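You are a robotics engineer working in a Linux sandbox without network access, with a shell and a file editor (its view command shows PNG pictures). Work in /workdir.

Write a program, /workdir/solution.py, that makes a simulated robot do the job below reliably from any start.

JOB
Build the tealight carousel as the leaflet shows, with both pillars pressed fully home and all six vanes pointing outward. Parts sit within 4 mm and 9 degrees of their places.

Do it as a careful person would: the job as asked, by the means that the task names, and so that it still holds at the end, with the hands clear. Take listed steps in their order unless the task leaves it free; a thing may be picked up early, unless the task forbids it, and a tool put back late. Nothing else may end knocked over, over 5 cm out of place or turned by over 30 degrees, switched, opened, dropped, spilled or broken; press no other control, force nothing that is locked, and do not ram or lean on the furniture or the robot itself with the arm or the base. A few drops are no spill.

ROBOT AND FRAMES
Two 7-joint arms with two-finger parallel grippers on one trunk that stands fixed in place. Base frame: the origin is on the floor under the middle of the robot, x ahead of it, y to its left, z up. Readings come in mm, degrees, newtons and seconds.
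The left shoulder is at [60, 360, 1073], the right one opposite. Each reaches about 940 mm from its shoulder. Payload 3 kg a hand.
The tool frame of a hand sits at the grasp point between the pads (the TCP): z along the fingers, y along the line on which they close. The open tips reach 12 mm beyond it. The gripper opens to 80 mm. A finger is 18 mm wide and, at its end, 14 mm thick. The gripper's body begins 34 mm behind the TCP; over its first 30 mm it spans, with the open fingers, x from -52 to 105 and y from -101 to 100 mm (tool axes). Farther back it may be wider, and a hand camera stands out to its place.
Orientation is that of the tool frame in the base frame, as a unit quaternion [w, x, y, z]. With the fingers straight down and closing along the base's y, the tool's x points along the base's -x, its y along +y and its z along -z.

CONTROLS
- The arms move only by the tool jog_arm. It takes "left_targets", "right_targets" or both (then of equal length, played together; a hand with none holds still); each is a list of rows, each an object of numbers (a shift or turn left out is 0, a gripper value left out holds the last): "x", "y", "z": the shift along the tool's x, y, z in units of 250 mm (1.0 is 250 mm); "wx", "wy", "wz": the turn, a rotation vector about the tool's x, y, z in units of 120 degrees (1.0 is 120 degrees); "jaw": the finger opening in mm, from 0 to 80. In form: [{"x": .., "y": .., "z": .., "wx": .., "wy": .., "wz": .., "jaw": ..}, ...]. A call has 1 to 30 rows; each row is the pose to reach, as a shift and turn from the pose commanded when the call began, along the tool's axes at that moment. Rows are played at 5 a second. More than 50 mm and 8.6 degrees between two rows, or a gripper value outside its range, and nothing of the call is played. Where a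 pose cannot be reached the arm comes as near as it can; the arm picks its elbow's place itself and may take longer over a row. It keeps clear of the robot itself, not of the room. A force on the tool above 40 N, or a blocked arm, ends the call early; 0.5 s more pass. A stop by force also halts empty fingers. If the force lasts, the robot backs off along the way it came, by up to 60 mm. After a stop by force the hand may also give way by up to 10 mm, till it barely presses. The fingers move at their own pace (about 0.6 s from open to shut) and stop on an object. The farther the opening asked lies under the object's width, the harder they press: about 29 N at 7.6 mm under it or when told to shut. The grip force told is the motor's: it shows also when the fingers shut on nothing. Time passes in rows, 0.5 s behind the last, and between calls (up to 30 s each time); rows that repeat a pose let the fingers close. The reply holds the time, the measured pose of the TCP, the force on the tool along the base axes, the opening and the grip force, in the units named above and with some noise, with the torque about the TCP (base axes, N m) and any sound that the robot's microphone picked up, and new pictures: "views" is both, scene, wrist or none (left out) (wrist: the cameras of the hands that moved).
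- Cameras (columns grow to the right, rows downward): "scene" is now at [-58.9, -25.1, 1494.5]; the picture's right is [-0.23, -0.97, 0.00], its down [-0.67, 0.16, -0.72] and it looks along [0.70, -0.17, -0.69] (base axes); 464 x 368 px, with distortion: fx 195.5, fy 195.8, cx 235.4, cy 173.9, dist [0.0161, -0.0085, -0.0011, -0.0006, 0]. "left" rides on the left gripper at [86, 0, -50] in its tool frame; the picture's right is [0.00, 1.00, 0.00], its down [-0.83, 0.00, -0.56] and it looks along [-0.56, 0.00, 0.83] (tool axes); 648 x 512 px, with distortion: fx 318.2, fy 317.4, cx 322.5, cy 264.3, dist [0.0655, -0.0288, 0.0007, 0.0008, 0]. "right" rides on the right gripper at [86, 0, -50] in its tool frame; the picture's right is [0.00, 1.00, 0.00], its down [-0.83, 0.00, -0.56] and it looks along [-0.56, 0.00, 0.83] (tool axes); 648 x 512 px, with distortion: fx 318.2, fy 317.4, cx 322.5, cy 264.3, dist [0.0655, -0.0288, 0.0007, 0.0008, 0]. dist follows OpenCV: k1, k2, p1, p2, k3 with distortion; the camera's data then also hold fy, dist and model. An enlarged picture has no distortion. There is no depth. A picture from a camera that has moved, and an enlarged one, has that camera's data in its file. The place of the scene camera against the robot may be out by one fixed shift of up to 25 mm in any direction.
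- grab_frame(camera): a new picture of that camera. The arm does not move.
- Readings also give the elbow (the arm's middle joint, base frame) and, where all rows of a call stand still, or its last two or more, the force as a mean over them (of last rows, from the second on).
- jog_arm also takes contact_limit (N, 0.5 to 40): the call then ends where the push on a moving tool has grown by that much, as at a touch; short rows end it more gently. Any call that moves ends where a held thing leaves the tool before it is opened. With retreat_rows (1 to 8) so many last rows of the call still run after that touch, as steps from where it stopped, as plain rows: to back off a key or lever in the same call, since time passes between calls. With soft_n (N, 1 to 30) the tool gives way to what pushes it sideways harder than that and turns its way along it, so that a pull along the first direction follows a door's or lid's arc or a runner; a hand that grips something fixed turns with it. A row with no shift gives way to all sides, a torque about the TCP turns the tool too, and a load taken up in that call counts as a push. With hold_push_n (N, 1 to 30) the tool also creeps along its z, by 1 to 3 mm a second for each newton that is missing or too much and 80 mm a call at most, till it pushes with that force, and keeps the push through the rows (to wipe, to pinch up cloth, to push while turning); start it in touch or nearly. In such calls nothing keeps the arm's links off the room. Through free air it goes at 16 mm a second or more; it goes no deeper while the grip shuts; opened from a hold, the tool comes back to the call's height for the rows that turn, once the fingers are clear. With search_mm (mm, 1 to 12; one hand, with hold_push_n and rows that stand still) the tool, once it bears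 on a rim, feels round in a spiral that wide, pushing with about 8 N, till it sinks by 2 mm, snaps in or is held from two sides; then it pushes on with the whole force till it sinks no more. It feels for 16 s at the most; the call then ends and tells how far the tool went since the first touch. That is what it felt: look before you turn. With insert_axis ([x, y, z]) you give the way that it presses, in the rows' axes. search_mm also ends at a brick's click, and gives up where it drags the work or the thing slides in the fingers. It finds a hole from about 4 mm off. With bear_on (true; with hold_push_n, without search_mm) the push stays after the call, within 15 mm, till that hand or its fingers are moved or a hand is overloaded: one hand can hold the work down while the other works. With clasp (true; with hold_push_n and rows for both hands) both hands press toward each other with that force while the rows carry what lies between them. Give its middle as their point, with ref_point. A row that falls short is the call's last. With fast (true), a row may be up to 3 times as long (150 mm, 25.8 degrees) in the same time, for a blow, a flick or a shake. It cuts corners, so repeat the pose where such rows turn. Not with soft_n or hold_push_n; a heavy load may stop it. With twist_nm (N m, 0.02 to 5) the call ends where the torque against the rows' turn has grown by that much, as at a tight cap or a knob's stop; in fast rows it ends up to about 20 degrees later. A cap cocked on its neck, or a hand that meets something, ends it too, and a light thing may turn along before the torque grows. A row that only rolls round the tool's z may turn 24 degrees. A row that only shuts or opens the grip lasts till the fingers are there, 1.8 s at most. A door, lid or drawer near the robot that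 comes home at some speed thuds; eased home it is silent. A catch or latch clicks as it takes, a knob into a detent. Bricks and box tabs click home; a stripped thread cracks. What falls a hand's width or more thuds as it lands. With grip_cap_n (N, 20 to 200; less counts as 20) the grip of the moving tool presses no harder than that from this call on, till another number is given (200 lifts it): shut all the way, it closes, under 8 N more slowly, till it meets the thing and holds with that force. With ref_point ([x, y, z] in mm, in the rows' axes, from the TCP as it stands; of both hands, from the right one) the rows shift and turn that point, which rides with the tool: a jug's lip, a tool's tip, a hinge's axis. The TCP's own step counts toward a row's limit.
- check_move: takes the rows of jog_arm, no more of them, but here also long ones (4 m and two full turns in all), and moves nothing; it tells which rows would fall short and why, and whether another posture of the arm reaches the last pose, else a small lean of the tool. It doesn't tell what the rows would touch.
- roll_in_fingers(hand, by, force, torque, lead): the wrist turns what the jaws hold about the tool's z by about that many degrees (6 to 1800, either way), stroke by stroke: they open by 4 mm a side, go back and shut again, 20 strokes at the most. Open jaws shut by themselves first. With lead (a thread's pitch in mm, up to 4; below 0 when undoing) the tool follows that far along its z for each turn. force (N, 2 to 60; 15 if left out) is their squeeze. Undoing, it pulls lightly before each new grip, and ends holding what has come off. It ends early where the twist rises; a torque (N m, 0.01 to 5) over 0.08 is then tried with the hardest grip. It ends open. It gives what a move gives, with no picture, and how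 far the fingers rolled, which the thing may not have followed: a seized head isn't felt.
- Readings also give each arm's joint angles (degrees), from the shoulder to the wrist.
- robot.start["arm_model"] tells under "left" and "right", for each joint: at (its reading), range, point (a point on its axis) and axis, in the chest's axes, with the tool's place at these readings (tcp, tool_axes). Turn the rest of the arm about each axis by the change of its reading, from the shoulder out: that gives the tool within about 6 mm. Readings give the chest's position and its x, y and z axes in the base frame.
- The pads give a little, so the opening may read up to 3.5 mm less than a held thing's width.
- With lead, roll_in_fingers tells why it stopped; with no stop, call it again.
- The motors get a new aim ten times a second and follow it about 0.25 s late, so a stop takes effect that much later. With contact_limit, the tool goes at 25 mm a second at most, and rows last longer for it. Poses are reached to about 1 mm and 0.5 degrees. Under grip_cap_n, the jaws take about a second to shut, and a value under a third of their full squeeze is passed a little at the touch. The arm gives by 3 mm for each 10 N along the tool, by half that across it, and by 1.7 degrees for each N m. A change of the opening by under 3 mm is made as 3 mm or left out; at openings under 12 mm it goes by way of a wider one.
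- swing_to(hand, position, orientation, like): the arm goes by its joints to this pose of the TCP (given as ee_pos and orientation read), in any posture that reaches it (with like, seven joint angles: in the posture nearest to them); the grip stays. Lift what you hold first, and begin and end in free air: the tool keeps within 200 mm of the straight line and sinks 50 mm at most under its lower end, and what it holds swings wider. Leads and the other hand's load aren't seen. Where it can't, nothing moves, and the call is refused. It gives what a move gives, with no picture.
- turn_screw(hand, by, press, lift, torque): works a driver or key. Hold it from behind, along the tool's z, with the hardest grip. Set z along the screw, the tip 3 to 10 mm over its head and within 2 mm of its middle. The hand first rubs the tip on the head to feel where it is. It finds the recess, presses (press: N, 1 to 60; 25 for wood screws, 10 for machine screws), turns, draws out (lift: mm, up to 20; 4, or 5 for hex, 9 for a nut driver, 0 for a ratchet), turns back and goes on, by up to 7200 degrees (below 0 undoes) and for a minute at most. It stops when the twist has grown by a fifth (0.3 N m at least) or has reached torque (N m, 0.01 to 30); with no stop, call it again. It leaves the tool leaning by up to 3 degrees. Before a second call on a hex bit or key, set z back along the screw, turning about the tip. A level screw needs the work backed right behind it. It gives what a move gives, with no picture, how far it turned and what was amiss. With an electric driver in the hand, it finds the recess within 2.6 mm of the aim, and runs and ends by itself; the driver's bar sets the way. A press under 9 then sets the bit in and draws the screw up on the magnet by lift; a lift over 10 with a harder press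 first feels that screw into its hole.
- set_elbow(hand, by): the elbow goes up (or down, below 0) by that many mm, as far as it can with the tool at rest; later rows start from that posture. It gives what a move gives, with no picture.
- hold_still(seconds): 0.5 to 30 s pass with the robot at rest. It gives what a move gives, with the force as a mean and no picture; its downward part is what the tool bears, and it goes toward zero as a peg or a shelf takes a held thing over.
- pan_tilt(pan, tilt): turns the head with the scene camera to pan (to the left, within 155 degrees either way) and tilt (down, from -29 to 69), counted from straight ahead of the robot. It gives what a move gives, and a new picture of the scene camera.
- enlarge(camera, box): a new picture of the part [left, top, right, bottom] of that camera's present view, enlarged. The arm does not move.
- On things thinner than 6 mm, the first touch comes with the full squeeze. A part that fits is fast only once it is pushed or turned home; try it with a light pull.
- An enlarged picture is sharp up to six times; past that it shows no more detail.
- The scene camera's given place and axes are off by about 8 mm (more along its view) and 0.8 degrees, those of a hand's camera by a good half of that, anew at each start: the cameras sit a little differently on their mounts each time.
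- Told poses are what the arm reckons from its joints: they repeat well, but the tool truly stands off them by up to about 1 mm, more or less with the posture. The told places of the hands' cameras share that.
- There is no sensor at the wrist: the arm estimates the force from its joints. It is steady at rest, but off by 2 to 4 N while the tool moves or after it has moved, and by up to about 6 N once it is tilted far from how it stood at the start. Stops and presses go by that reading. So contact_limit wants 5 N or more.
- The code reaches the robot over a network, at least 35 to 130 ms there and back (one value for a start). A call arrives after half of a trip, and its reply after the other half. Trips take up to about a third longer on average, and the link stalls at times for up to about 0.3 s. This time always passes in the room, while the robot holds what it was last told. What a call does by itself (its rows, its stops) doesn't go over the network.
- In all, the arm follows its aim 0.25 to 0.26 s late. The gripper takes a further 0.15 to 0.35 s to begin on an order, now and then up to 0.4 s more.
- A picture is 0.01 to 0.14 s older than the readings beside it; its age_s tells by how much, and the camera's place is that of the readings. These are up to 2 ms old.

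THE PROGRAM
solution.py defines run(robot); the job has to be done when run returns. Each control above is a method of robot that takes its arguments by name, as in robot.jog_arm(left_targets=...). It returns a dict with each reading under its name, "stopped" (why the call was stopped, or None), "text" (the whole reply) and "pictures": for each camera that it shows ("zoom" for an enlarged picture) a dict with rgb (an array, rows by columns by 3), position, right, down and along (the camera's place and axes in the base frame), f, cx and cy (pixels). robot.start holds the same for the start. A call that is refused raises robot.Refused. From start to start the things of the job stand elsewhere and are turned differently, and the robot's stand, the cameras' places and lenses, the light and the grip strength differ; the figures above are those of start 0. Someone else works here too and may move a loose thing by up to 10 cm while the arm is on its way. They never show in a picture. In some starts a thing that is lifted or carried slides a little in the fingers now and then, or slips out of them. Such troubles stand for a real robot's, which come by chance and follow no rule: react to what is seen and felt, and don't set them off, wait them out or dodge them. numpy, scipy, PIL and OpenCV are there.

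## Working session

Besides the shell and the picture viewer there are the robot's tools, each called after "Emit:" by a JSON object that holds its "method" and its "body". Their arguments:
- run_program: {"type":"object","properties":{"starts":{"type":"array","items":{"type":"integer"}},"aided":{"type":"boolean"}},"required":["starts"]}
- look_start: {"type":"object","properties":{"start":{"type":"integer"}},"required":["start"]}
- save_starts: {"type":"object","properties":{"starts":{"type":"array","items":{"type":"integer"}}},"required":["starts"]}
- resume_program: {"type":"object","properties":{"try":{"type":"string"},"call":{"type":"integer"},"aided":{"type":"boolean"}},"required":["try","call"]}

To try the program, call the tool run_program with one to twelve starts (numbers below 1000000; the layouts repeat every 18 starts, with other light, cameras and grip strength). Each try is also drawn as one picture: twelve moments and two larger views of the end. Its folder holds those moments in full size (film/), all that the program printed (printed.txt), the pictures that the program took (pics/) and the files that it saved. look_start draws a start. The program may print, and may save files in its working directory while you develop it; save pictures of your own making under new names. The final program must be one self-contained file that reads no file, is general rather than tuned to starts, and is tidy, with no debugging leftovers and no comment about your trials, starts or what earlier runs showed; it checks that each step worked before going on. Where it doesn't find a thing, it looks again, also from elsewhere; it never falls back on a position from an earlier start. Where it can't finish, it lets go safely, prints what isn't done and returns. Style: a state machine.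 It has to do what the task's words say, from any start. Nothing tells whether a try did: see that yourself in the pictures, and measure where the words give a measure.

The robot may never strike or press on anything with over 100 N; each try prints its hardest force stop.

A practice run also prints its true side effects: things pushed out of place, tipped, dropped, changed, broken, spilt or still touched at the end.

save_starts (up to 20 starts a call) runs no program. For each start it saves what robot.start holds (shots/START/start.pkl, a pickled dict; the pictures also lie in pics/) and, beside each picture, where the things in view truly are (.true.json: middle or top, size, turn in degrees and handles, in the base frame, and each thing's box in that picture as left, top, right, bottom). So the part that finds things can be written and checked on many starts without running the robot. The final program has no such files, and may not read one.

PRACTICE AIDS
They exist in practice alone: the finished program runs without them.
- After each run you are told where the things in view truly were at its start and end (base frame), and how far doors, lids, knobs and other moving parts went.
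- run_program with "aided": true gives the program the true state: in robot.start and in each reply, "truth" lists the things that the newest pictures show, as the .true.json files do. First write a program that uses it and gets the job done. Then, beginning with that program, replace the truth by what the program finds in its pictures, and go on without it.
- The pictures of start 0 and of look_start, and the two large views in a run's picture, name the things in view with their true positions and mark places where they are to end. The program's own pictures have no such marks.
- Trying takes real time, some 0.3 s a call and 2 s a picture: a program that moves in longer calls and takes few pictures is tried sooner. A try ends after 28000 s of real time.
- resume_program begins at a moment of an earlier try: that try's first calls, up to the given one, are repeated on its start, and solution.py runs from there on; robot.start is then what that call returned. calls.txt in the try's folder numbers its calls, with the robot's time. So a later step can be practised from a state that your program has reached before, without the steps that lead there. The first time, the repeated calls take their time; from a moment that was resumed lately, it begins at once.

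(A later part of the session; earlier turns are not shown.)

```bash
cd /workdir; cat > tab.py <<'E'
import json,glob,pickle
for s in range(18):
    seen={}
    for f in glob.glob(f'shots/{s}/pics/*.true.json'):
        for t in json.load(open(f))['things']:
            seen[(t['name'],tuple(t['centre']))]=t
    st=pickle.load(open(f'shots/{s}/start.pkl','rb'))
    print('--- start',s,'L',st['left_ee_pos'],'R',st['right_ee_pos'],'chest',st['chest position'],st['head pan, tilt'])
    for k in sorted(seen):
        t=seen[k]; print('   %-17s'%t['name'],t['centre'],'yaw',t['yaw'],'tilt',t['tilt'],t['size'] if s==0 or t['name'] not in ('vane','scented tealight','finial','fir tree') else '', {a:b for a,b in t.items() if a not in('name','centre','yaw','tilt','size','box','foot_top_z')} or '')
E
python3 tab.py
```

```text
--- start 0 L [478.9, 75.3, 1043.6] R [512.4, -337.0, 1028.6] chest [0.1, 0.0, 1073.1] [-13.5, 43.6]
   carousel base     [802.0, -254.0, 755.0] yaw -94.0 tilt 0 [198.0, 198.0, 30.0] 
   cross beam        [600.0, -245.0, 745.0] yaw -90.0 tilt 0 [172.0, 22.0, 10.0] 
   finial            [647.0, -279.0, 753.0] yaw 134.0 tilt 0 [18.0, 18.0, 26.0] 
   finial            [659.0, -461.0, 753.0] yaw 107.0 tilt 0 [18.0, 18.0, 26.0] 
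   fir tree          [688.0, 31.0, 772.0] yaw -124.0 tilt 0 [27.0, 27.0, 64.0] 
   fir tree          [854.0, 57.0, 772.0] yaw 159.0 tilt 0 [27.0, 27.0, 64.0] 
   rotor hub         [615.0, 105.0, 760.0] yaw -40.0 tilt 0 [57.0, 57.0, 40.0] 
   scented tealight  [593.0, -102.0, 748.0] yaw 77.0 tilt 0 [38.0, 38.0, 16.0] 
   scented tealight  [675.0, -94.0, 748.0] yaw 69.0 tilt 0 [38.0, 38.0, 16.0] 
   scented tealight  [701.0, 109.0, 748.0] yaw 33.0 tilt 0 [38.0, 38.0, 16.0] 
   scented tealight  [748.0, 41.0, 748.0] yaw 115.0 tilt 0 [38.0, 38.0, 16.0] 
   turntable         [873.0, -137.0, 833.0] yaw -87.0 tilt 29 [87.0, 87.0, 210.0] 
   vane              [648.0, -203.0, 750.0] yaw 65.0 tilt 83 [94.0, 34.0, 29.0] 
   vane              [724.0, -570.0, 750.0] yaw -18.0 tilt 83 [94.0, 34.0, 29.0] 
   vane              [724.0, -454.0, 764.0] yaw -90.0 tilt 3 [94.0, 34.0, 29.0] 
   vane              [776.0, -454.0, 764.0] yaw -90.0 tilt 3 [94.0, 34.0, 29.0] 
--- start 1 L [578.6, 19.4, 1078.7] R [437.2, -389.6, 991.9] chest [-0.1, -0.1, 1072.8] [-12.1, 43.0]
   carousel base     [816.0, -241.0, 755.0] yaw -92.0 tilt 0 [198.0, 198.0, 30.0] 
   cross beam        [590.0, -228.0, 745.0] yaw -96.0 tilt 0 [172.0, 22.0, 10.0] 
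   finial            [676.0, -194.0, 753.0] yaw 128.0 tilt 0  
   finial            [728.0, -371.0, 753.0] yaw -12.0 tilt 0  
   fir tree          [715.0, -101.0, 772.0] yaw -178.0 tilt 0  
   fir tree          [787.0, 105.0, 772.0] yaw 104.0 tilt 0  
   rotor hub         [678.0, 43.0, 760.0] yaw 94.0 tilt 0 [57.0, 57.0, 40.0] 
   scented tealight  [594.0, 126.0, 748.0] yaw 168.0 tilt 0  
   scented tealight  [605.0, -87.0, 748.0] yaw -11.0 tilt 0  
   scented tealight  [656.0, -326.0, 748.0] yaw -99.0 tilt 0  
   scented tealight  [895.0, -98.0, 748.0] yaw -179.0 tilt 0  
   turntable         [851.0, 61.0, 833.0] yaw 45.0 tilt 29 [87.0, 87.0, 210.0] 
   vane              [572.0, -453.0, 746.0] yaw -104.0 tilt 30  
   vane              [672.0, -453.0, 764.0] yaw -90.0 tilt 4  
   vane              [724.0, -453.0, 764.0] yaw -90.0 tilt 3  
   vane              [776.0, -453.0, 764.0] yaw -90.0 tilt 3  
--- start 2 L [408.2, 44.7, 1056.3] R [461.7, -415.1, 1038.3] chest [-0.0, 0.0, 1072.8] [-13.3, 42.0]
   carousel base     [818.0, -261.0, 755.0] yaw 83.0 tilt 0 [198.0, 198.0, 30.0] 
   cross beam        [616.0, -236.0, 745.0] yaw -99.0 tilt 0 [172.0, 22.0, 10.0] 
   finial            [563.0, -227.0, 753.0] yaw -26.0 tilt 0  
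   finial            [658.0, -348.0, 753.0] yaw 1.0 tilt 0  
   fir tree          [775.0, -93.0, 772.0] yaw -16.0 tilt 0  
   fir tree          [841.0, 38.0, 772.0] yaw -147.0 tilt 0  
   rotor hub         [621.0, 7.0, 760.0] yaw -87.0 tilt 0 [57.0, 57.0, 40.0] 
   scented tealight  [573.0, -88.0, 748.0] yaw 51.0 tilt 0  
   scented tealight  [637.0, 114.0, 748.0] yaw -112.0 tilt 0  
   scented tealight  [648.0, -100.0, 748.0] yaw 48.0 tilt 0  
   scented tealight  [705.0, 44.0, 748.0] yaw -167.0 tilt 0  
   turntable         [863.0, -131.0, 833.0] yaw -169.0 tilt 29 [87.0, 87.0, 210.0] 
   vane              [581.0, -344.0, 750.0] yaw 62.0 tilt 83  
   vane              [672.0, -453.0, 764.0] yaw -90.0 tilt 4  
   vane              [724.0, -453.0, 764.0] yaw -90.0 tilt 3  
   vane              [776.0, -453.0, 764.0] yaw -90.0 tilt 3  
--- start 3 L [528.1, 28.2, 1025.9] R [520.2, -415.0, 1045.2] chest [0.1, -0.2, 1073.0] [-13.5, 39.3]
   carousel base     [818.0, -257.0, 755.0] yaw -86.0 tilt 0 [198.0, 198.0, 30.0] 
   cross beam        [603.0, -247.0, 745.0] yaw -96.0 tilt 0 [172.0, 22.0, 10.0] 
   finial            [620.0, -377.0, 753.0] yaw -106.0 tilt 0  
   finial            [683.0, -258.0, 753.0] yaw 0.0 tilt 0  
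   fir tree          [667.0, 81.0, 772.0] yaw -179.0 tilt 0  
   fir tree          [740.0, 95.0, 772.0] yaw 40.0 tilt 0  
   rotor hub         [617.0, -20.0, 760.0] yaw -118.0 tilt 0 [57.0, 57.0, 40.0] 
   scented tealight  [598.0, -118.0, 748.0] yaw -86.0 tilt 0  
   scented tealight  [674.0, -202.0, 748.0] yaw -94.0 tilt 0  
   scented tealight  [720.0, -113.0, 748.0] yaw 5.0 tilt 0  
   scented tealight  [864.0, -107.0, 748.0] yaw -105.0 tilt 0  
   turntable         [843.0, 65.0, 833.0] yaw 92.0 tilt 29 [87.0, 87.0, 210.0] 
   vane              [621.0, -560.0, 750.0] yaw -79.0 tilt 83  
   vane              [724.0, -453.0, 764.0] yaw -90.0 tilt 3  
   vane              [727.0, -563.0, 750.0] yaw -20.0 tilt 83  
   vane              [776.0, -453.0, 764.0] yaw -90.0 tilt 3  
--- start 4 L [408.9, 38.7, 1084.4] R [529.4, -407.4, 1031.0] chest [-0.1, 0.1, 1072.8] [-16.0, 42.8]
   carousel base     [813.0, -252.0, 755.0] yaw -97.0 tilt 0 [198.0, 198.0, 30.0] 
   cross beam        [604.0, -257.0, 745.0] yaw -94.0 tilt 0 [172.0, 22.0, 10.0] 
   finial            [564.0, 42.0, 753.0] yaw 144.0 tilt 0  
   finial            [667.0, -306.0, 753.0] yaw 83.0 tilt 0  
   fir tree          [632.0, -1.0, 772.0] yaw 64.0 tilt 0  
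   fir tree          [886.0, 60.0, 772.0] yaw 138.0 tilt 0  
   rotor hub         [633.0, 65.0, 760.0] yaw 89.0 tilt 0 [57.0, 57.0, 40.0] 
   scented tealight  [604.0, -128.0, 748.0] yaw 100.0 tilt 0  
   scented tealight  [665.0, -170.0, 748.0] yaw -83.0 tilt 0  
   scented tealight  [683.0, -104.0, 748.0] yaw -80.0 tilt 0  
   scented tealight  [741.0, -100.0, 748.0] yaw -93.0 tilt 0  
   turntable         [841.0, -111.0, 833.0] yaw -154.0 tilt 29 [87.0, 87.0, 210.0] 
   vane              [573.0, -211.0, 745.0] yaw 34.0 tilt 31  
   vane              [620.0, -453.0, 764.0] yaw -90.0 tilt 4  
   vane              [621.0, -567.0, 750.0] yaw -4.0 tilt 83  
   vane              [760.0, -525.0, 750.0] yaw -88.0 tilt 83  
--- start 5 L [428.2, 561.7, 988.6] R [497.6, -453.8, 1052.1] chest [-0.1, 0.1, 1073.2] [-6.1, 38.8]
   carousel base     [817.0, -201.0, 755.0] yaw -88.0 tilt 0 [198.0, 198.0, 30.0] 
   cross beam        [594.0, -135.0, 745.0] yaw -101.0 tilt 0 [172.0, 22.0, 10.0] 
   finial            [643.0, -253.0, 753.0] yaw 122.0 tilt 0  
   finial            [651.0, -69.0, 753.0] yaw 33.0 tilt 0  
   fir tree          [564.0, 96.0, 772.0] yaw -112.0 tilt 0  
   fir tree          [596.0, 13.0, 772.0] yaw -79.0 tilt 0  
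   rotor hub         [645.0, 136.0, 760.0] yaw 130.0 tilt 0 [57.0, 57.0, 40.0] 
   scented tealight  [741.0, -37.0, 748.0] yaw -118.0 tilt 0  
   scented tealight  [768.0, 145.0, 748.0] yaw -15.0 tilt 0  
   scented tealight  [855.0, -63.0, 748.0] yaw 6.0 tilt 0  
   scented tealight  [857.0, 133.0, 748.0] yaw -86.0 tilt 0  
   turntable         [865.0, 25.0, 848.0] yaw -90.0 tilt 0 [87.0, 87.0, 210.0] 
   vane              [619.0, -201.0, 750.0] yaw 179.0 tilt 28  
   vane              [631.0, -296.0, 750.0] yaw 166.0 tilt 83  
   vane              [656.0, -495.0, 750.0] yaw 50.0 tilt 83  
   vane              [776.0, -403.0, 764.0] yaw -90.0 tilt 3  
--- start 6 L [482.7, 48.2, 991.3] R [539.9, -428.3, 1051.6] chest [0.1, 0.1, 1072.8] [-14.3, 42.4]
   carousel base     [811.0, -263.0, 755.0] yaw -91.0 tilt 0 [198.0, 198.0, 30.0] 
   cross beam        [595.0, -241.0, 745.0] yaw -88.0 tilt 0 [172.0, 22.0, 10.0] 
   finial            [562.0, -49.0, 753.0] yaw 53.0 tilt 0  
   finial            [737.0, -104.0, 753.0] yaw -166.0 tilt 0  
   fir tree          [748.0, 69.0, 772.0] yaw 39.0 tilt 0  
   fir tree          [909.0, 101.0, 772.0] yaw 63.0 tilt 0  
   rotor hub         [612.0, 34.0, 760.0] yaw -174.0 tilt 0 [57.0, 57.0, 40.0] 
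   scented tealight  [599.0, 112.0, 748.0] yaw 157.0 tilt 0  
   scented tealight  [646.0, -79.0, 748.0] yaw -17.0 tilt 0  
   scented tealight  [649.0, -195.0, 748.0] yaw -76.0 tilt 0  
   scented tealight  [668.0, -266.0, 748.0] yaw -57.0 tilt 0  
   turntable         [859.0, -107.0, 833.0] yaw 131.0 tilt 29 [87.0, 87.0, 210.0] 
   vane              [620.0, -454.0, 764.0] yaw -90.0 tilt 4  
   vane              [636.0, -367.0, 750.0] yaw -30.0 tilt 83  
   vane              [671.0, -509.0, 750.0] yaw -103.0 tilt 83  
   vane              [724.0, -454.0, 764.0] yaw -90.0 tilt 3  
--- start 7 L [407.1, 52.1, 1088.2] R [459.3, -390.2, 1030.4] chest [-0.1, 0.1, 1073.1] [-16.0, 35.6]
   carousel base     [814.0, -245.0, 755.0] yaw -90.0 tilt 0 [198.0, 198.0, 30.0] 
   cross beam        [580.0, -223.0, 745.0] yaw -87.0 tilt 0 [172.0, 22.0, 10.0] 
   finial            [631.0, -362.0, 753.0] yaw 157.0 tilt 0  
   finial            [637.0, -607.0, 753.0] yaw 48.0 tilt 0  
   fir tree          [627.0, 123.0, 772.0] yaw -30.0 tilt 0  
   fir tree          [716.0, 50.0, 772.0] yaw 122.0 tilt 0  
   rotor hub         [609.0, -12.0, 760.0] yaw -111.0 tilt 0 [57.0, 57.0, 40.0] 
   scented tealight  [645.0, -286.0, 748.0] yaw 131.0 tilt 0  
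   scented tealight  [669.0, -102.0, 748.0] yaw -79.0 tilt 0  
   scented tealight  [761.0, -99.0, 748.0] yaw -173.0 tilt 0  
   scented tealight  [818.0, 60.0, 748.0] yaw -51.0 tilt 0  
   turntable         [865.0, -25.0, 848.0] yaw -90.0 tilt 0 [87.0, 87.0, 210.0] 
   vane              [620.0, -453.0, 764.0] yaw -90.0 tilt 4  
   vane              [672.0, -453.0, 764.0] yaw -90.0 tilt 4  
   vane              [724.0, -453.0, 764.0] yaw -90.0 tilt 3  
   vane              [774.0, -522.0, 750.0] yaw -109.0 tilt 83  
--- start 8 L [484.9, 16.9, 1046.6] R [494.3, -474.8, 1046.3] chest [-0.0, -0.1, 1073.1] [-6.5, 36.4]
   carousel base     [822.0, -254.0, 755.0] yaw -92.0 tilt 0 [198.0, 198.0, 30.0] 
   cross beam        [573.0, -239.0, 745.0] yaw 91.0 tilt 0 [172.0, 22.0, 10.0] 
   finial            [635.0, -106.0, 753.0] yaw 0.0 tilt 0  
   finial            [735.0, 60.0, 753.0] yaw 74.0 tilt 0  
   fir tree          [583.0, 98.0, 772.0] yaw -3.0 tilt 0  
   fir tree          [785.0, 49.0, 772.0] yaw 72.0 tilt 0  
   rotor hub         [623.0, -9.0, 760.0] yaw -100.0 tilt 0 [57.0, 57.0, 40.0] 
   scented tealight  [657.0, -201.0, 748.0] yaw -90.0 tilt 0  
   scented tealight  [672.0, -302.0, 748.0] yaw 174.0 tilt 0  
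   scented tealight  [679.0, 78.0, 748.0] yaw 25.0 tilt 0  
   scented tealight  [747.0, -105.0, 748.0] yaw -122.0 tilt 0  
   turntable         [865.0, -25.0, 848.0] yaw -90.0 tilt 0 [87.0, 87.0, 210.0] 
   vane              [582.0, -455.0, 757.0] yaw 38.0 tilt 23  
   vane              [599.0, -196.0, 746.0] yaw 80.0 tilt 30  
   vane              [672.0, -453.0, 764.0] yaw -90.0 tilt 4  
   vane              [776.0, -453.0, 764.0] yaw -90.0 tilt 3  
--- start 9 L [479.0, 77.5, 992.9] R [444.8, -343.2, 1028.6] chest [0.0, -0.1, 1073.3] [-9.3, 43.5]
   carousel base     [773.0, -239.0, 755.0] yaw -86.0 tilt 0 [198.0, 198.0, 30.0] 
   cross beam        [587.0, -206.0, 745.0] yaw -94.0 tilt 0 [172.0, 22.0, 10.0] 
   finial            [741.0, -102.0, 753.0] yaw -99.0 tilt 0  
   finial            [784.0, -376.0, 753.0] yaw 65.0 tilt 0  
   fir tree          [608.0, -18.0, 772.0] yaw 158.0 tilt 0  
   fir tree          [621.0, 139.0, 772.0] yaw 17.0 tilt 0  
   rotor hub         [881.0, 68.0, 760.0] yaw 156.0 tilt 0 [57.0, 57.0, 40.0] 
   scented tealight  [583.0, -80.0, 748.0] yaw 107.0 tilt 0  
   scented tealight  [641.0, 41.0, 748.0] yaw 74.0 tilt 0  
   scented tealight  [658.0, -91.0, 748.0] yaw 43.0 tilt 0  
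   scented tealight  [728.0, 55.0, 748.0] yaw -107.0 tilt 0  
   turntable         [869.0, -110.0, 833.0] yaw -31.0 tilt 29 [87.0, 87.0, 210.0] 
   vane              [562.0, -321.0, 750.0] yaw 74.0 tilt 83  
   vane              [672.0, -453.0, 764.0] yaw -90.0 tilt 4  
   vane              [776.0, -453.0, 764.0] yaw -90.0 tilt 3  
   vane              [830.0, -583.0, 750.0] yaw -35.0 tilt 83  
--- start 10 L [485.1, -18.6, 1015.9] R [508.7, -453.1, 1036.2] chest [0.1, -0.1, 1073.1] [-8.7, 46.9]
   carousel base     [800.0, -245.0, 755.0] yaw -90.0 tilt 0 [198.0, 198.0, 30.0] 
   cross beam        [638.0, -236.0, 745.0] yaw -101.0 tilt 0 [172.0, 22.0, 10.0] 
   finial            [714.0, -375.0, 753.0] yaw 80.0 tilt 0  
   finial            [773.0, -368.0, 753.0] yaw 64.0 tilt 0  
   fir tree          [672.0, -98.0, 772.0] yaw 117.0 tilt 0  
   fir tree          [812.0, 47.0, 772.0] yaw -4.0 tilt 0  
   rotor hub         [644.0, 71.0, 760.0] yaw -20.0 tilt 0 [57.0, 57.0, 40.0] 
   scented tealight  [594.0, -370.0, 748.0] yaw 10.0 tilt 0  
   scented tealight  [610.0, -64.0, 748.0] yaw 151.0 tilt 0  
   scented tealight  [732.0, 81.0, 748.0] yaw -6.0 tilt 0  
   scented tealight  [835.0, -92.0, 748.0] yaw -179.0 tilt 0  
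   turntable         [931.0, 49.0, 845.0] yaw 15.0 tilt 0 [87.0, 87.0, 210.0] 
   vane              [618.0, -572.0, 750.0] yaw -119.0 tilt 83  
   vane              [672.0, -453.0, 764.0] yaw -90.0 tilt 4  
   vane              [724.0, -453.0, 764.0] yaw -90.0 tilt 3  
   vane              [776.0, -453.0, 764.0] yaw -90.0 tilt 3  
--- start 11 L [678.6, 52.7, 1048.2] R [393.8, -415.4, 1086.5] chest [-0.0, 0.2, 1073.2] [-13.7, 42.3]
   carousel base     [800.0, -245.0, 755.0] yaw -90.0 tilt 0 [198.0, 198.0, 30.0] 
   cross beam        [600.0, -245.0, 745.0] yaw -90.0 tilt 0 [172.0, 22.0, 10.0] 
   finial            [555.0, -321.0, 753.0] yaw 18.0 tilt 0  
   finial            [810.0, -378.0, 753.0] yaw 3.0 tilt 0  
   fir tree          [638.0, -54.0, 772.0] yaw 97.0 tilt 0  
   fir tree          [642.0, 74.0, 772.0] yaw -165.0 tilt 0  
   rotor hub         [709.0, -97.0, 760.0] yaw -179.0 tilt 0 [57.0, 57.0, 40.0] 
   scented tealight  [573.0, -52.0, 748.0] yaw -157.0 tilt 0  
   scented tealight  [656.0, -325.0, 748.0] yaw 38.0 tilt 0  
   scented tealight  [658.0, -172.0, 748.0] yaw -80.0 tilt 0  
   scented tealight  [881.0, 82.0, 748.0] yaw 137.0 tilt 0  
   turntable         [865.0, -25.0, 848.0] yaw -90.0 tilt 0 [87.0, 87.0, 210.0] 
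   vane              [602.0, -505.0, 750.0] yaw -108.0 tilt 83  
   vane              [724.0, -453.0, 764.0] yaw -90.0 tilt 3  
   vane              [756.0, -579.0, 750.0] yaw 3.0 tilt 83  
   vane              [776.0, -453.0, 764.0] yaw -90.0 tilt 3  
--- start 12 L [432.4, 555.3, 1067.9] R [420.4, -389.6, 1016.5] chest [0.1, 0.1, 1073.0] [-2.1, 44.2]
   carousel base     [823.0, -162.0, 755.0] yaw -90.0 tilt 0 [198.0, 198.0, 30.0] 
   cross beam        [589.0, -196.0, 745.0] yaw -85.0 tilt 0 [172.0, 22.0, 10.0] 
   finial            [617.0, -525.0, 753.0] yaw 46.0 tilt 0  
   finial            [729.0, -297.0, 753.0] yaw 176.0 tilt 0  
   fir tree          [609.0, 41.0, 772.0] yaw -90.0 tilt 0  
   fir tree          [777.0, 67.0, 772.0] yaw -14.0 tilt 0  
   rotor hub         [662.0, 108.0, 760.0] yaw 92.0 tilt 0 [57.0, 57.0, 40.0] 
   scented tealight  [580.0, 137.0, 748.0] yaw -23.0 tilt 0  
   scented tealight  [625.0, -18.0, 748.0] yaw -69.0 tilt 0  
   scented tealight  [668.0, -125.0, 748.0] yaw -79.0 tilt 0  
   scented tealight  [769.0, -23.0, 748.0] yaw -171.0 tilt 0  
   turntable         [930.0, 140.0, 833.0] yaw -100.0 tilt 29 [87.0, 87.0, 210.0] 
   vane              [571.0, -281.0, 750.0] yaw 74.0 tilt 83  
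   vane              [620.0, -403.0, 764.0] yaw -90.0 tilt 4  
   vane              [672.0, -403.0, 764.0] yaw -90.0 tilt 4  
   vane              [724.0, -403.0, 764.0] yaw -90.0 tilt 3  
--- start 13 L [633.9, 39.2, 1088.1] R [512.7, -348.4, 1050.6] chest [0.0, 0.0, 1073.0] [-16.7, 44.8]
   carousel base     [818.0, -218.0, 755.0] yaw -96.0 tilt 0 [198.0, 198.0, 30.0] 
   cross beam        [604.0, -240.0, 745.0] yaw -88.0 tilt 0 [172.0, 22.0, 10.0] 
   finial            [649.0, -146.0, 753.0] yaw -48.0 tilt 0  
   finial            [683.0, -542.0, 753.0] yaw -70.0 tilt 0  
   fir tree          [675.0, 43.0, 772.0] yaw 128.0 tilt 0  
   fir tree          [851.0, -62.0, 772.0] yaw 42.0 tilt 0  
   rotor hub         [587.0, -17.0, 760.0] yaw 72.0 tilt 0 [57.0, 57.0, 40.0] 
   scented tealight  [598.0, -107.0, 748.0] yaw -83.0 tilt 0  
   scented tealight  [658.0, -203.0, 748.0] yaw -73.0 tilt 0  
   scented tealight  [670.0, -89.0, 748.0] yaw -172.0 tilt 0  
   scented tealight  [794.0, 80.0, 748.0] yaw 162.0 tilt 0  
   turntable         [898.0, 42.0, 845.0] yaw 147.0 tilt 0 [87.0, 87.0, 210.0] 
   vane              [629.0, -326.0, 750.0] yaw -171.0 tilt 83  
   vane              [672.0, -453.0, 764.0] yaw -90.0 tilt 4  
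   vane              [724.0, -453.0, 764.0] yaw -90.0 tilt 3  
   vane              [776.0, -453.0, 764.0] yaw -90.0 tilt 3  
--- start 14 L [482.9, 47.1, 1035.1] R [556.1, -422.8, 1020.0] chest [0.2, 0.0, 1073.0] [-10.7, 41.6]
   carousel base     [803.0, -246.0, 755.0] yaw -91.0 tilt 0 [198.0, 198.0, 30.0] 
   cross beam        [628.0, -239.0, 745.0] yaw -78.0 tilt 0 [172.0, 22.0, 10.0] 
   finial            [568.0, -404.0, 753.0] yaw -131.0 tilt 0  
   finial            [780.0, -114.0, 753.0] yaw 4.0 tilt 0  
   fir tree          [686.0, 105.0, 772.0] yaw 63.0 tilt 0  
   fir tree          [689.0, 41.0, 772.0] yaw 147.0 tilt 0  
   rotor hub         [618.0, 15.0, 760.0] yaw -95.0 tilt 0 [57.0, 57.0, 40.0] 
   scented tealight  [595.0, 120.0, 748.0] yaw -81.0 tilt 0  
   scented tealight  [615.0, -95.0, 748.0] yaw -92.0 tilt 0  
   scented tealight  [707.0, -88.0, 748.0] yaw -120.0 tilt 0  
   scented tealight  [761.0, 59.0, 748.0] yaw -125.0 tilt 0  
   turntable         [865.0, -25.0, 848.0] yaw -90.0 tilt 0 [87.0, 87.0, 210.0] 
   vane              [620.0, -454.0, 764.0] yaw -90.0 tilt 4  
   vane              [672.0, -454.0, 764.0] yaw -90.0 tilt 4  
   vane              [724.0, -454.0, 764.0] yaw -90.0 tilt 3  
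   vane              [819.0, -526.0, 750.0] yaw -101.0 tilt 83  
--- start 15 L [439.3, 539.5, 1005.5] R [482.3, -477.4, 1013.1] chest [0.0, 0.0, 1073.0] [-15.1, 35.8]
   carousel base     [808.0, -218.0, 755.0] yaw -88.0 tilt 0 [198.0, 198.0, 30.0] 
   cross beam        [603.0, -166.0, 745.0] yaw -88.0 tilt 0 [172.0, 22.0, 10.0] 
   finial            [664.0, -315.0, 753.0] yaw 73.0 tilt 0  
   finial            [771.0, 86.0, 753.0] yaw 121.0 tilt 0  
   fir tree          [679.0, -36.0, 772.0] yaw 111.0 tilt 0  
   fir tree          [741.0, 139.0, 772.0] yaw 12.0 tilt 0  
   rotor hub         [609.0, -3.0, 760.0] yaw -160.0 tilt 0 [57.0, 57.0, 40.0] 
   scented tealight  [619.0, 86.0, 748.0] yaw -29.0 tilt 0  
   scented tealight  [654.0, -184.0, 748.0] yaw -96.0 tilt 0  
   scented tealight  [779.0, -33.0, 748.0] yaw 10.0 tilt 0  
   scented tealight  [867.0, -24.0, 748.0] yaw 40.0 tilt 0  
   turntable         [879.0, 115.0, 845.0] yaw -70.0 tilt 0 [87.0, 87.0, 210.0] 
   vane              [561.0, -156.0, 750.0] yaw 63.0 tilt 83  
   vane              [577.0, -266.0, 750.0] yaw 59.0 tilt 83  
   vane              [608.0, -482.0, 750.0] yaw 67.0 tilt 83  
   vane              [658.0, -440.0, 750.0] yaw -105.0 tilt 83  
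--- start 16 L [482.8, 53.3, 1037.2] R [454.8, -323.0, 1069.9] chest [-0.0, 0.0, 1073.0] [-13.7, 42.4]
   carousel base     [806.0, -274.0, 755.0] yaw -89.0 tilt 0 [198.0, 198.0, 30.0] 
   cross beam        [588.0, -254.0, 745.0] yaw -84.0 tilt 0 [172.0, 22.0, 10.0] 
   finial            [630.0, -8.0, 753.0] yaw 128.0 tilt 0  
   finial            [674.0, -474.0, 753.0] yaw 87.0 tilt 0  
   fir tree          [568.0, 6.0, 772.0] yaw -14.0 tilt 0  
   fir tree          [811.0, 72.0, 772.0] yaw 109.0 tilt 0  
   rotor hub         [603.0, 75.0, 760.0] yaw 87.0 tilt 0 [57.0, 57.0, 40.0] 
   scented tealight  [591.0, -89.0, 748.0] yaw 21.0 tilt 0  
   scented tealight  [689.0, -124.0, 748.0] yaw -167.0 tilt 0  
   scented tealight  [718.0, 80.0, 748.0] yaw -65.0 tilt 0  
   scented tealight  [775.0, -116.0, 748.0] yaw -105.0 tilt 0  
   turntable         [865.0, -25.0, 848.0] yaw -90.0 tilt 0 [87.0, 87.0, 210.0] 
   vane              [565.0, -324.0, 750.0] yaw 86.0 tilt 83  
   vane              [611.0, -492.0, 750.0] yaw 100.0 tilt 83  
   vane              [674.0, -220.0, 750.0] yaw 69.0 tilt 83  
   vane              [776.0, -454.0, 764.0] yaw -90.0 tilt 3  
--- start 17 L [563.6, 7.9, 1081.9] R [365.0, -368.5, 1019.3] chest [-0.1, -0.1, 1073.1] [-14.7, 44.6]
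   carousel base     [800.0, -245.0, 755.0] yaw -90.0 tilt 0 [198.0, 198.0, 30.0] 
   cross beam        [584.0, -208.0, 745.0] yaw -95.0 tilt 0 [172.0, 22.0, 10.0] 
   finial            [605.0, -9.0, 753.0] yaw 164.0 tilt 0  
   finial            [721.0, -573.0, 753.0] yaw -169.0 tilt 0  
   fir tree          [688.0, 75.0, 772.0] yaw 37.0 tilt 0  
   fir tree          [888.0, -60.0, 772.0] yaw -145.0 tilt 0  
   rotor hub         [585.0, 93.0, 760.0] yaw 57.0 tilt 0 [57.0, 57.0, 40.0] 
   scented tealight  [577.0, -72.0, 748.0] yaw -80.0 tilt 0  
   scented tealight  [642.0, -243.0, 748.0] yaw 169.0 tilt 0  
   scented tealight  [688.0, -109.0, 748.0] yaw 175.0 tilt 0  
   scented tealight  [819.0, -106.0, 748.0] yaw -96.0 tilt 0  
   turntable         [790.0, 60.0, 845.0] yaw -49.0 tilt 0 [87.0, 87.0, 210.0] 
   vane              [582.0, -362.0, 750.0] yaw 82.0 tilt 83  
   vane              [672.0, -453.0, 764.0] yaw -90.0 tilt 4  
   vane              [712.0, -369.0, 750.0] yaw 163.0 tilt 83  
   vane              [724.0, -453.0, 764.0] yaw -90.0 tilt 3  
```

```bash
mkdir -p /workdir/dev; cd /workdir; cat > dev/lib0.py <<'E'
import numpy as np, pickle, cv2, time
from scipy.spatial.transform import Rotation as Rot
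DOWN=np.array([[-1.,0,0],[0,1,0],[0,0,-1]])
def Rz(d): return Rot.from_euler('z',d,degrees=True).as_matrix()
def Ry(d): return Rot.from_euler('y',d,degrees=True).as_matrix()
def Rx(d): return Rot.from_euler('x',d,degrees=True).as_matrix()
def q2R(q): return Rot.from_quat([q[1],q[2],q[3],q[0]]).as_matrix()
def R2q(R):
    q=Rot.from_matrix(R).as_quat(); return [float(q[3]),float(q[0]),float(q[1]),float(q[2])]
CAMP=np.array([86.,0,-50]); CAMR=np.array([[0,1,0],[-0.828,0,-0.5607],[-0.5607,0,0.828]]).T
class Bot:
    def __init__(s,robot):
        s.r=robot; s.last=robot.start; s.n=0
        s.cmd={h:(np.array(robot.start[h+'_ee_pos']),q2R(robot.start[h+'_orientation'])) for h in('left','right')}
    def pose(s,h): return np.array(s.last[h+'_ee_pos']),q2R(s.last[h+'_orientation'])
    def move(s,h,p,R=None,jaw=None,step=40,astep=8,**kw):
        p=np.array(p,float)
        while True:
            p0,R0=s.pose(h)
            R1=R0 if R is None else R
            d=R0.T@(p-p0); w=Rot.from_matrix(R0.T@R1).as_rotvec(degrees=True)
            n=int(max(1,np.ceil(np.linalg.norm(d)/step),np.ceil(np.linalg.norm(w)/astep)))
            rows=[]
            for i in range(1,min(n,30)+1):
                f=i/n
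                r=dict(zip('xyz',(d*f/250).tolist())); r.update(zip(('wx','wy','wz'),(w*f/120).tolist()))
                if jaw is not None: r['jaw']=jaw
                rows.append(r)
            s.last=s.r.jog_arm(**{h+'_targets':rows},**kw)
            if n<=30 or s.last['stopped']: break
        p1,R2=s.pose(h)
        e=np.linalg.norm(p1-p); a=np.degrees(Rot.from_matrix(R2.T@R1).magnitude())
        if e>2 or a>1 or s.last['stopped']: print('move',h,p.round(1),'err',(p1-p).round(1),round(a,1),s.last['stopped'])
        return s.last
    def campose(s,eye,at,roll=0,upside=True):
        al=np.array(at,float)-np.array(eye,float); al/=np.linalg.norm(al)
        ri=Rz(roll)@np.array([0,1.,0]); ri-=al*(ri@al); ri/=np.linalg.norm(ri)
        dn=np.cross(al,ri)
        R=np.c_[ri,dn,al]@CAMR.T
        R=Rot.from_matrix(R).as_matrix()
        return np.array(eye)-R@CAMP,R
    def grab(s,cam,name=None):
        r=s.r.grab_frame(camera=cam); p=r['pictures'][cam]
        if name: pickle.dump(r,open(name+'.pkl','wb'))
        return p
    def zoom(s,cam,box,name=None):
        r=s.r.enlarge(camera=cam,box=[int(b) for b in box]); p=r['pictures']['zoom']
        if name: pickle.dump(r,open(name+'.pkl','wb'))
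        return p
E
cat > dev/e1.py <<'E'
def run(robot):
    b=Bot(robot)
    b.move('left',[450,300,1100],DOWN)
    p,R=b.campose([620,-245,1060],[990,-245,880])
    print(p,R)
    b.move('right',p,R)
    print(b.last['text'])
    b.grab('right','a0')
    b.zoom('right',[160,130,490,390],'a1')
    b.zoom('right',[160,130,330,260],'a2')
    b.zoom('right',[320,130,490,260],'a3')
    b.zoom('right',[160,250,330,390],'a4')
    b.zoom('right',[320,250,490,390],'a5')
    for i,y in enumerate([-480,-250,-20]):
        p,R=b.campose([680,y,1120],[760,y,740])
        b.move('right',p,R)
        b.grab('right','b%d'%i)
        b.zoom('right',[160,110,490,390],'c%d'%i)
    b.zoom('scene',[160,90,310,210],'s')
E
cat dev/lib0.py dev/e1.py > solution.py
```

```text
(no output)
```

Emit:
{"method": "run_program", "body": {"starts": [0], "aided": true}}

```text
start 0: the program ran to its end; ended at 12 s after 18 calls; force stops 0; side effects: none; picture: runs/003_start0/film.png
truly, at the start (base frame, mm): carousel base middle [802.0, -254.0, 755.0], turned -94.0 degrees; scented tealight middle [701.0, 109.0, 748.0], turned 33.0 degrees; scented tealight middle [748.0, 41.0, 748.0], turned 115.0 degrees; scented tealight middle [675.0, -94.0, 748.0], turned 69.0 degrees; scented tealight middle [593.0, -102.0, 748.0], turned 77.0 degrees; finial middle [647.0, -279.0, 753.0], turned 134.0 degrees; fir tree middle [688.0, 31.0, 772.0], turned -124.0 degrees; finial middle [659.0, -461.0, 753.0], turned 107.0 degrees; fir tree middle [854.0, 57.0, 772.0], turned 159.0 degrees; turntable middle [873.0, -137.0, 833.0], turned -87.0 degrees; cross beam middle [600.0, -245.0, 745.0], turned -90.0 degrees; rotor hub middle [615.0, 105.0, 760.0], turned -40.0 degrees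; vane middle [648.0, -203.0, 750.0], turned 65.0 degrees; vane middle [724.0, -570.0, 750.0], turned -18.0 degrees; vane middle [724.0, -454.0, 764.0], turned -90.0 degrees; vane middle [776.0, -454.0, 764.0], turned -90.0 degrees
truly, at the end (base frame, mm): carousel base middle [802.0, -254.0, 755.0], turned -94.0 degrees; scented tealight middle [701.0, 109.0, 748.0], turned 33.0 degrees; scented tealight middle [748.0, 41.0, 748.0], turned 115.0 degrees; scented tealight middle [675.0, -94.0, 748.0], turned 69.0 degrees; scented tealight middle [593.0, -102.0, 748.0], turned 77.0 degrees; finial middle [647.0, -279.0, 753.0], turned 134.0 degrees; fir tree middle [688.0, 31.0, 772.0], turned -124.0 degrees; finial middle [659.0, -461.0, 753.0], turned 107.0 degrees; fir tree middle [854.0, 57.0, 772.0], turned 159.0 degrees; turntable middle [873.0, -137.0, 833.0], turned -87.0 degrees; cross beam middle [600.0, -245.0, 745.0], turned -90.0 degrees; rotor hub middle [615.0, 105.0, 760.0], turned -40.0 degrees; vane middle [648.0, -203.0, 750.0], turned 65.0 degrees; vane middle [724.0, -570.0, 750.0], turned -18.0 degrees; vane middle [724.0, -454.0, 764.0], turned -90.0 degrees; vane middle [776.0, -454.0, 764.0], turned -90.0 degrees
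[ 719.47790327 -245.         1059.61690523] [[-0.86643638  0.          0.49928749]
 [ 0.          1.          0.        ]
 [-0.49928749  0.         -0.86643638]]
t: 3.5
left_ee_pos: [449.7, 300.1, 1099.9]
left_orientation: [0.0, 0.001, 1.0, 0.0]
left_ft_force: [-1.1, -0.6, 0.0]
left_torque: [0.14, 0.02, -0.06]
left_width: 80.0
left_gripper_force: 0.2
left_joint angles: [18.4, -28.6, -8.6, 142.7, -4.6, 65.8, 12.5]
left_elbow: [-12.1, 396.7, 1389.1]
right_ee_pos: [719.4, -244.8, 1060.5]
right_orientation: [0.258, 0.0, 0.966, -0.001]
right_ft_force: [0.0, 0.1, 2.6]
right_torque: [-0.01, 0.2, -0.1]
right_width: 80.0
right_gripper_force: 0.1
right_joint angles: [4.7, 10.5, 5.3, 117.2, -15.0, 23.5, 22.0]
right_elbow: [196.9, -341.0, 1369.0]
right joints allow a turn about the tool's z of: [100.0, -240.0]
chest position: [-0.1, -0.1, 1073.1]
chest axes: [[1.0, 0.0, 0.0002], [0.0, 1.0, 0.0001], [-0.0002, -0.0001, 1.0]]
head pan, tilt: [-13.5, 43.6]
move right [ 740.7  -20.  1041.2] err [  -0.3 -183.2   -1. ] 0.3 None
```

```bash
cd /workdir; ls -R runs/003_start0; cat runs/003_start0/calls.txt
```

```text
runs/003_start0:
a0.pkl
a1.pkl
a2.pkl
a3.pkl
a4.pkl
a5.pkl
b0.pkl
b1.pkl
b2.pkl
c0.pkl
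c1.pkl
c2.pkl
calls.txt
film
film.png
pics
printed.txt
s.pkl
solution.py

runs/003_start0/film:
00_0s.png
01_0s.png
02_6s.png
03_6s.png
04_6s.png
05_6s.png
06_11s.png
07_11s.png
08_11s.png
09_11s.png
10_12s.png
11_12s.png

runs/003_start0/pics:
000_left.json
000_left.png
000_right.json
000_right.png
000_scene.json
000_scene.png
003_right.json
003_right.png
004_zoom.json
004_zoom.png
005_zoom.json
005_zoom.png
006_zoom.json
006_zoom.png
007_zoom.json
007_zoom.png
008_zoom.json
008_zoom.png
011_right.json
011_right.png
012_zoom.json
012_zoom.png
014_right.json
014_right.png
015_zoom.json
015_zoom.png
018_right.json
018_right.png
019_zoom.json
019_zoom.png
020_zoom.json
020_zoom.png
1 1.8 s jog_arm
2 3.5 s jog_arm
3 3.6 s grab_frame
4 3.7 s enlarge
5 3.8 s enlarge
6 3.9 s enlarge
7 4.0 s enlarge
8 4.1 s enlarge
9 6.3 s jog_arm
10 6.4 s grab_frame
11 6.5 s enlarge
12 9.1 s jog_arm
13 9.2 s grab_frame
14 9.3 s enlarge
15 11.4 s jog_arm
16 11.5 s grab_frame
17 11.6 s enlarge
18 11.7 s enlarge
```

View /workdir/runs/003_start0/film.png

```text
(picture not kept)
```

```bash
cd /workdir; python3 -c "
import cv2,pickle
for n in ['003_right','004_zoom','005_zoom']:
    print(n,cv2.imread('runs/003_start0/pics/'+n+'.png').shape)
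im=cv2.imread('runs/003_start0/pics/004_zoom.png')[::-1,::-1]
cv2.imwrite('pics/l0.png',im)
cv2.imwrite('pics/l00.png',cv2.imread('runs/003_start0/pics/003_right.png')[::-1,::-1])
print(pickle.load(open('runs/003_start0/b2.pkl','rb'))['text'])
print(pickle.load(open('runs/003_start0/c2.pkl','rb'))['text'])
print(pickle.load(open('runs/003_start0/c2.pkl','rb')).keys())
"; cat runs/003_start0/pics/004_zoom.json
```

```text
003_right (512, 648, 3)
004_zoom (513, 648, 3)
005_zoom (513, 648, 3)
taken
1.85 times; it has an f, cx and cy of its own
dict_keys(['stopped', 'text', '1.85 times; it has an f, cx and cy of its own', 'truth', 'pictures'])
{"position": [618.9, -243.7, 1060.0], "right": [0.0005, 1.0, -0.0025], "down": [0.4362, 0.0019, 0.8998], "along": [0.8998, -0.0016, -0.4362], "f": 632.9, "cx": 319.5, "cy": 265.0, "age_s": 0.04}
```

View /workdir/pics/l00.png

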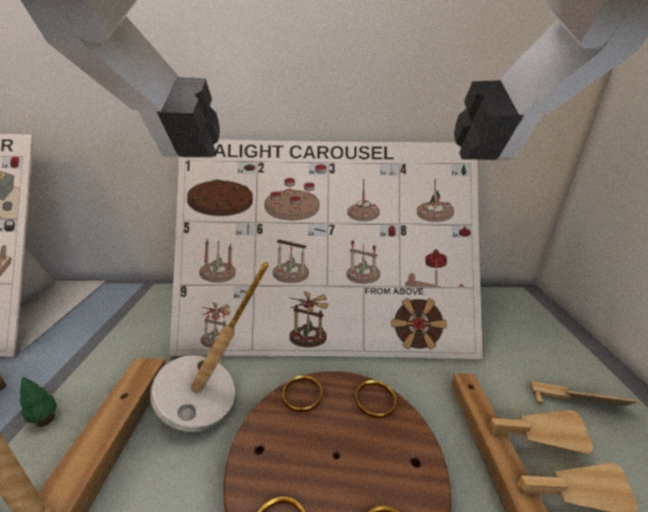

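View /workdir/pics/l0.png

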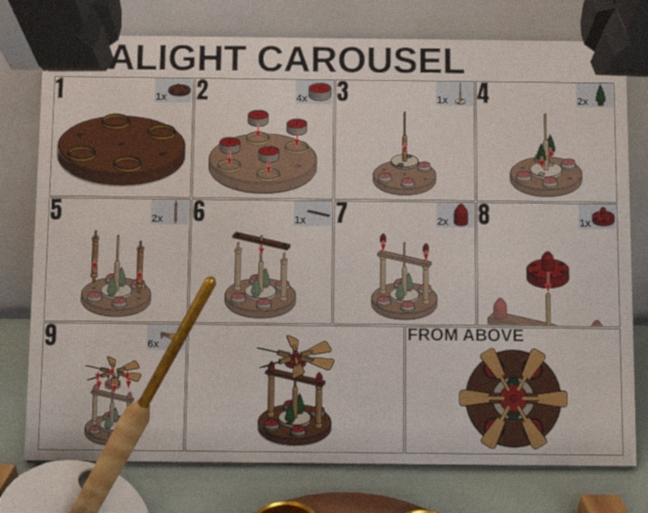

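```bash
cd /workdir; python3 -c "
import cv2,numpy as np
L=lambda n:cv2.imread('runs/003_start0/pics/'+n+'.png')[::-1,::-1][:512]
cv2.imwrite('pics/l1.png',np.vstack([np.hstack([L('008_zoom'),L('007_zoom')]),np.hstack([L('006_zoom'),L('005_zoom')])]))
cv2.imwrite('pics/l2.png',np.vstack([np.hstack([L('014_right'),L('011_right')]),np.hstack([L('015_zoom'),L('012_zoom')])]))
"
```

```text
(no output)
```

View /workdir/pics/l1.png

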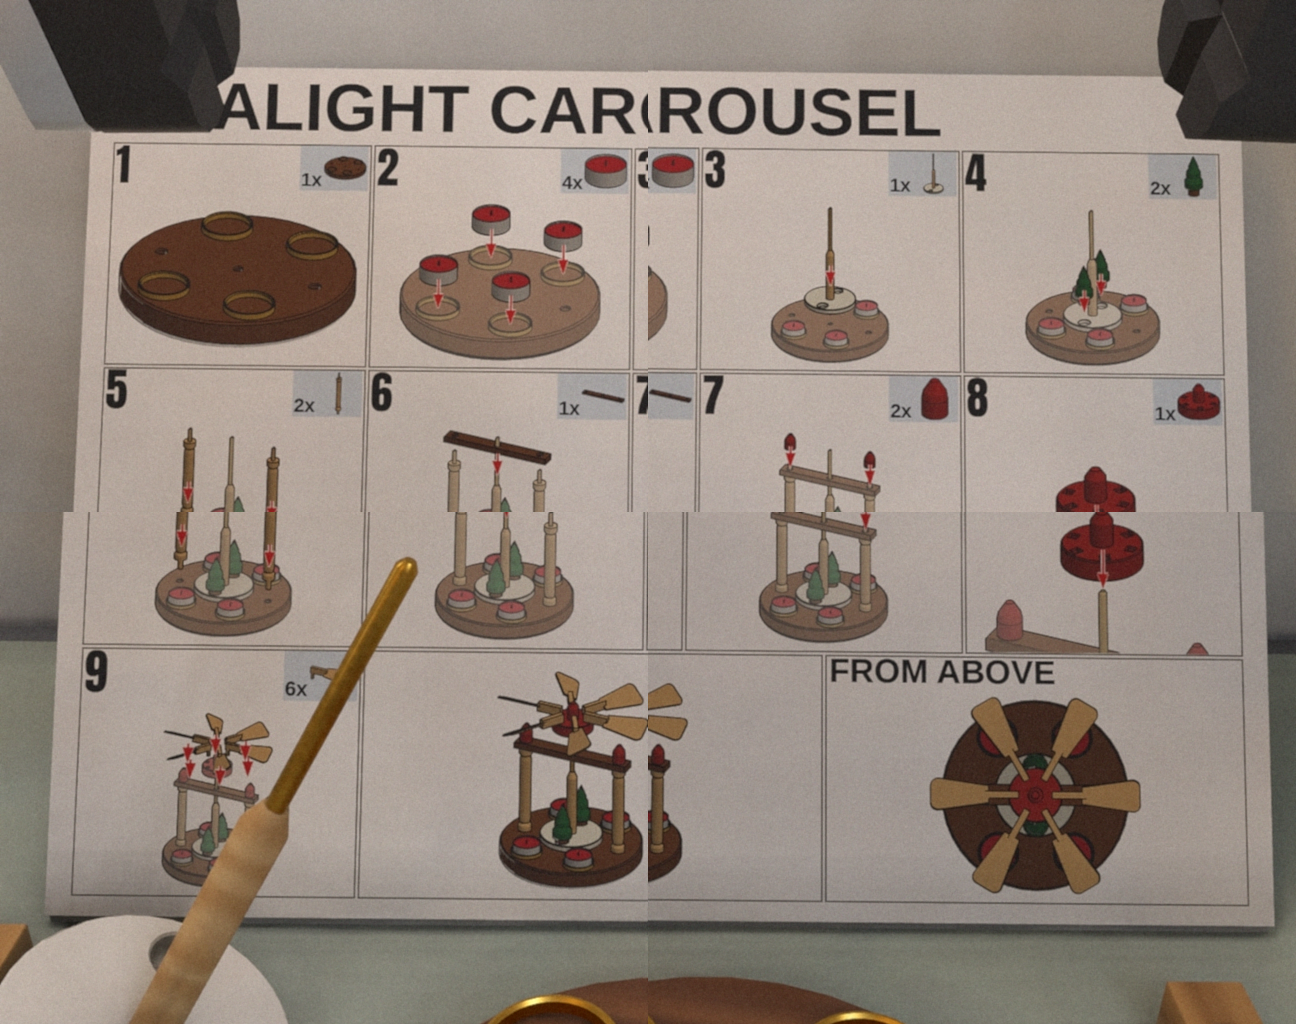

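View /workdir/pics/l2.png

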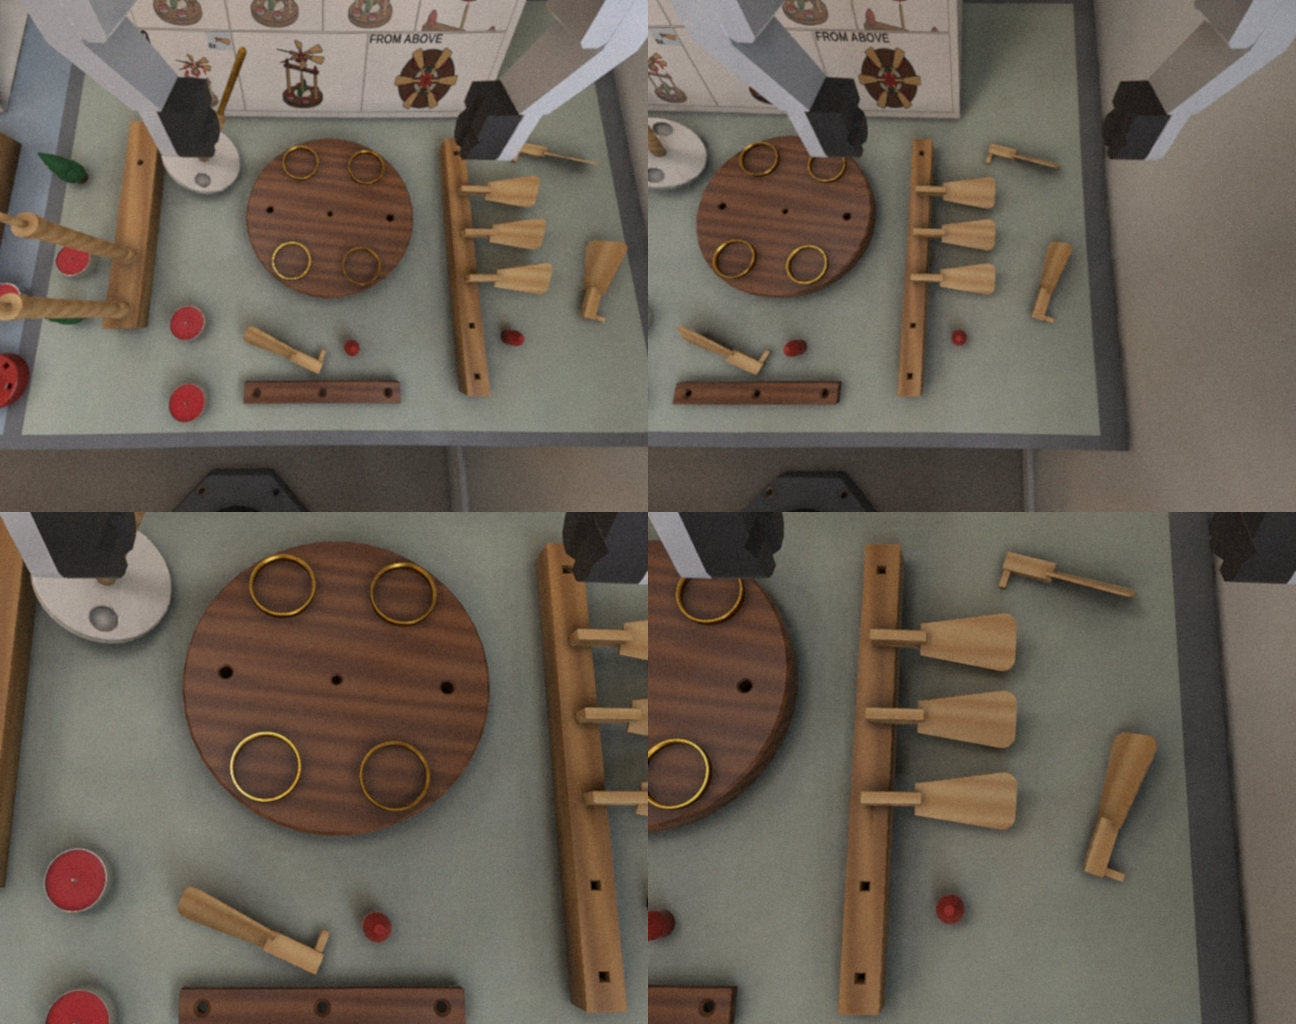

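```bash
cd /workdir; python3 -c "
import cv2,numpy as np,pickle
ims=[]
for s in range(18):
    st=pickle.load(open(f'shots/{s}/start.pkl','rb'))
    p=st['pictures']['left' if st['left_ee_pos'][1]<300 else 'right']
    # rectify on table plane
    xs=np.arange(1000,520,-1.4); ys=np.arange(220,-380,-1.4)
    X,Y=np.meshgrid(xs,ys,indexing='ij')
    P=np.stack([X,Y,np.full_like(X,750)],-1)-p['position']
    u=P@p['right']/(P@p['along']); v=P@p['down']/(P@p['along'])
    r2=u*u+v*v; k=1+p['dist'][0]*r2+p['dist'][1]*r2*r2
    im=cv2.remap(p['rgb'][...,::-1].copy(),(u*k*p['f']+p['cx']).astype('f4'),(v*k*p['fy']+p['cy']).astype('f4'),cv2.INTER_CUBIC)
    cv2.putText(im,str(s),(5,25),0,0.8,(0,255,255),2)
    ims.append(im)
cv2.imwrite('pics/m0.png',np.vstack([np.hstack(ims[i:i+3]) for i in range(0,9,3)]))
cv2.imwrite('pics/m1.png',np.vstack([np.hstack(ims[i:i+3]) for i in range(9,18,3)]))
"
```

```text
(no output)
```

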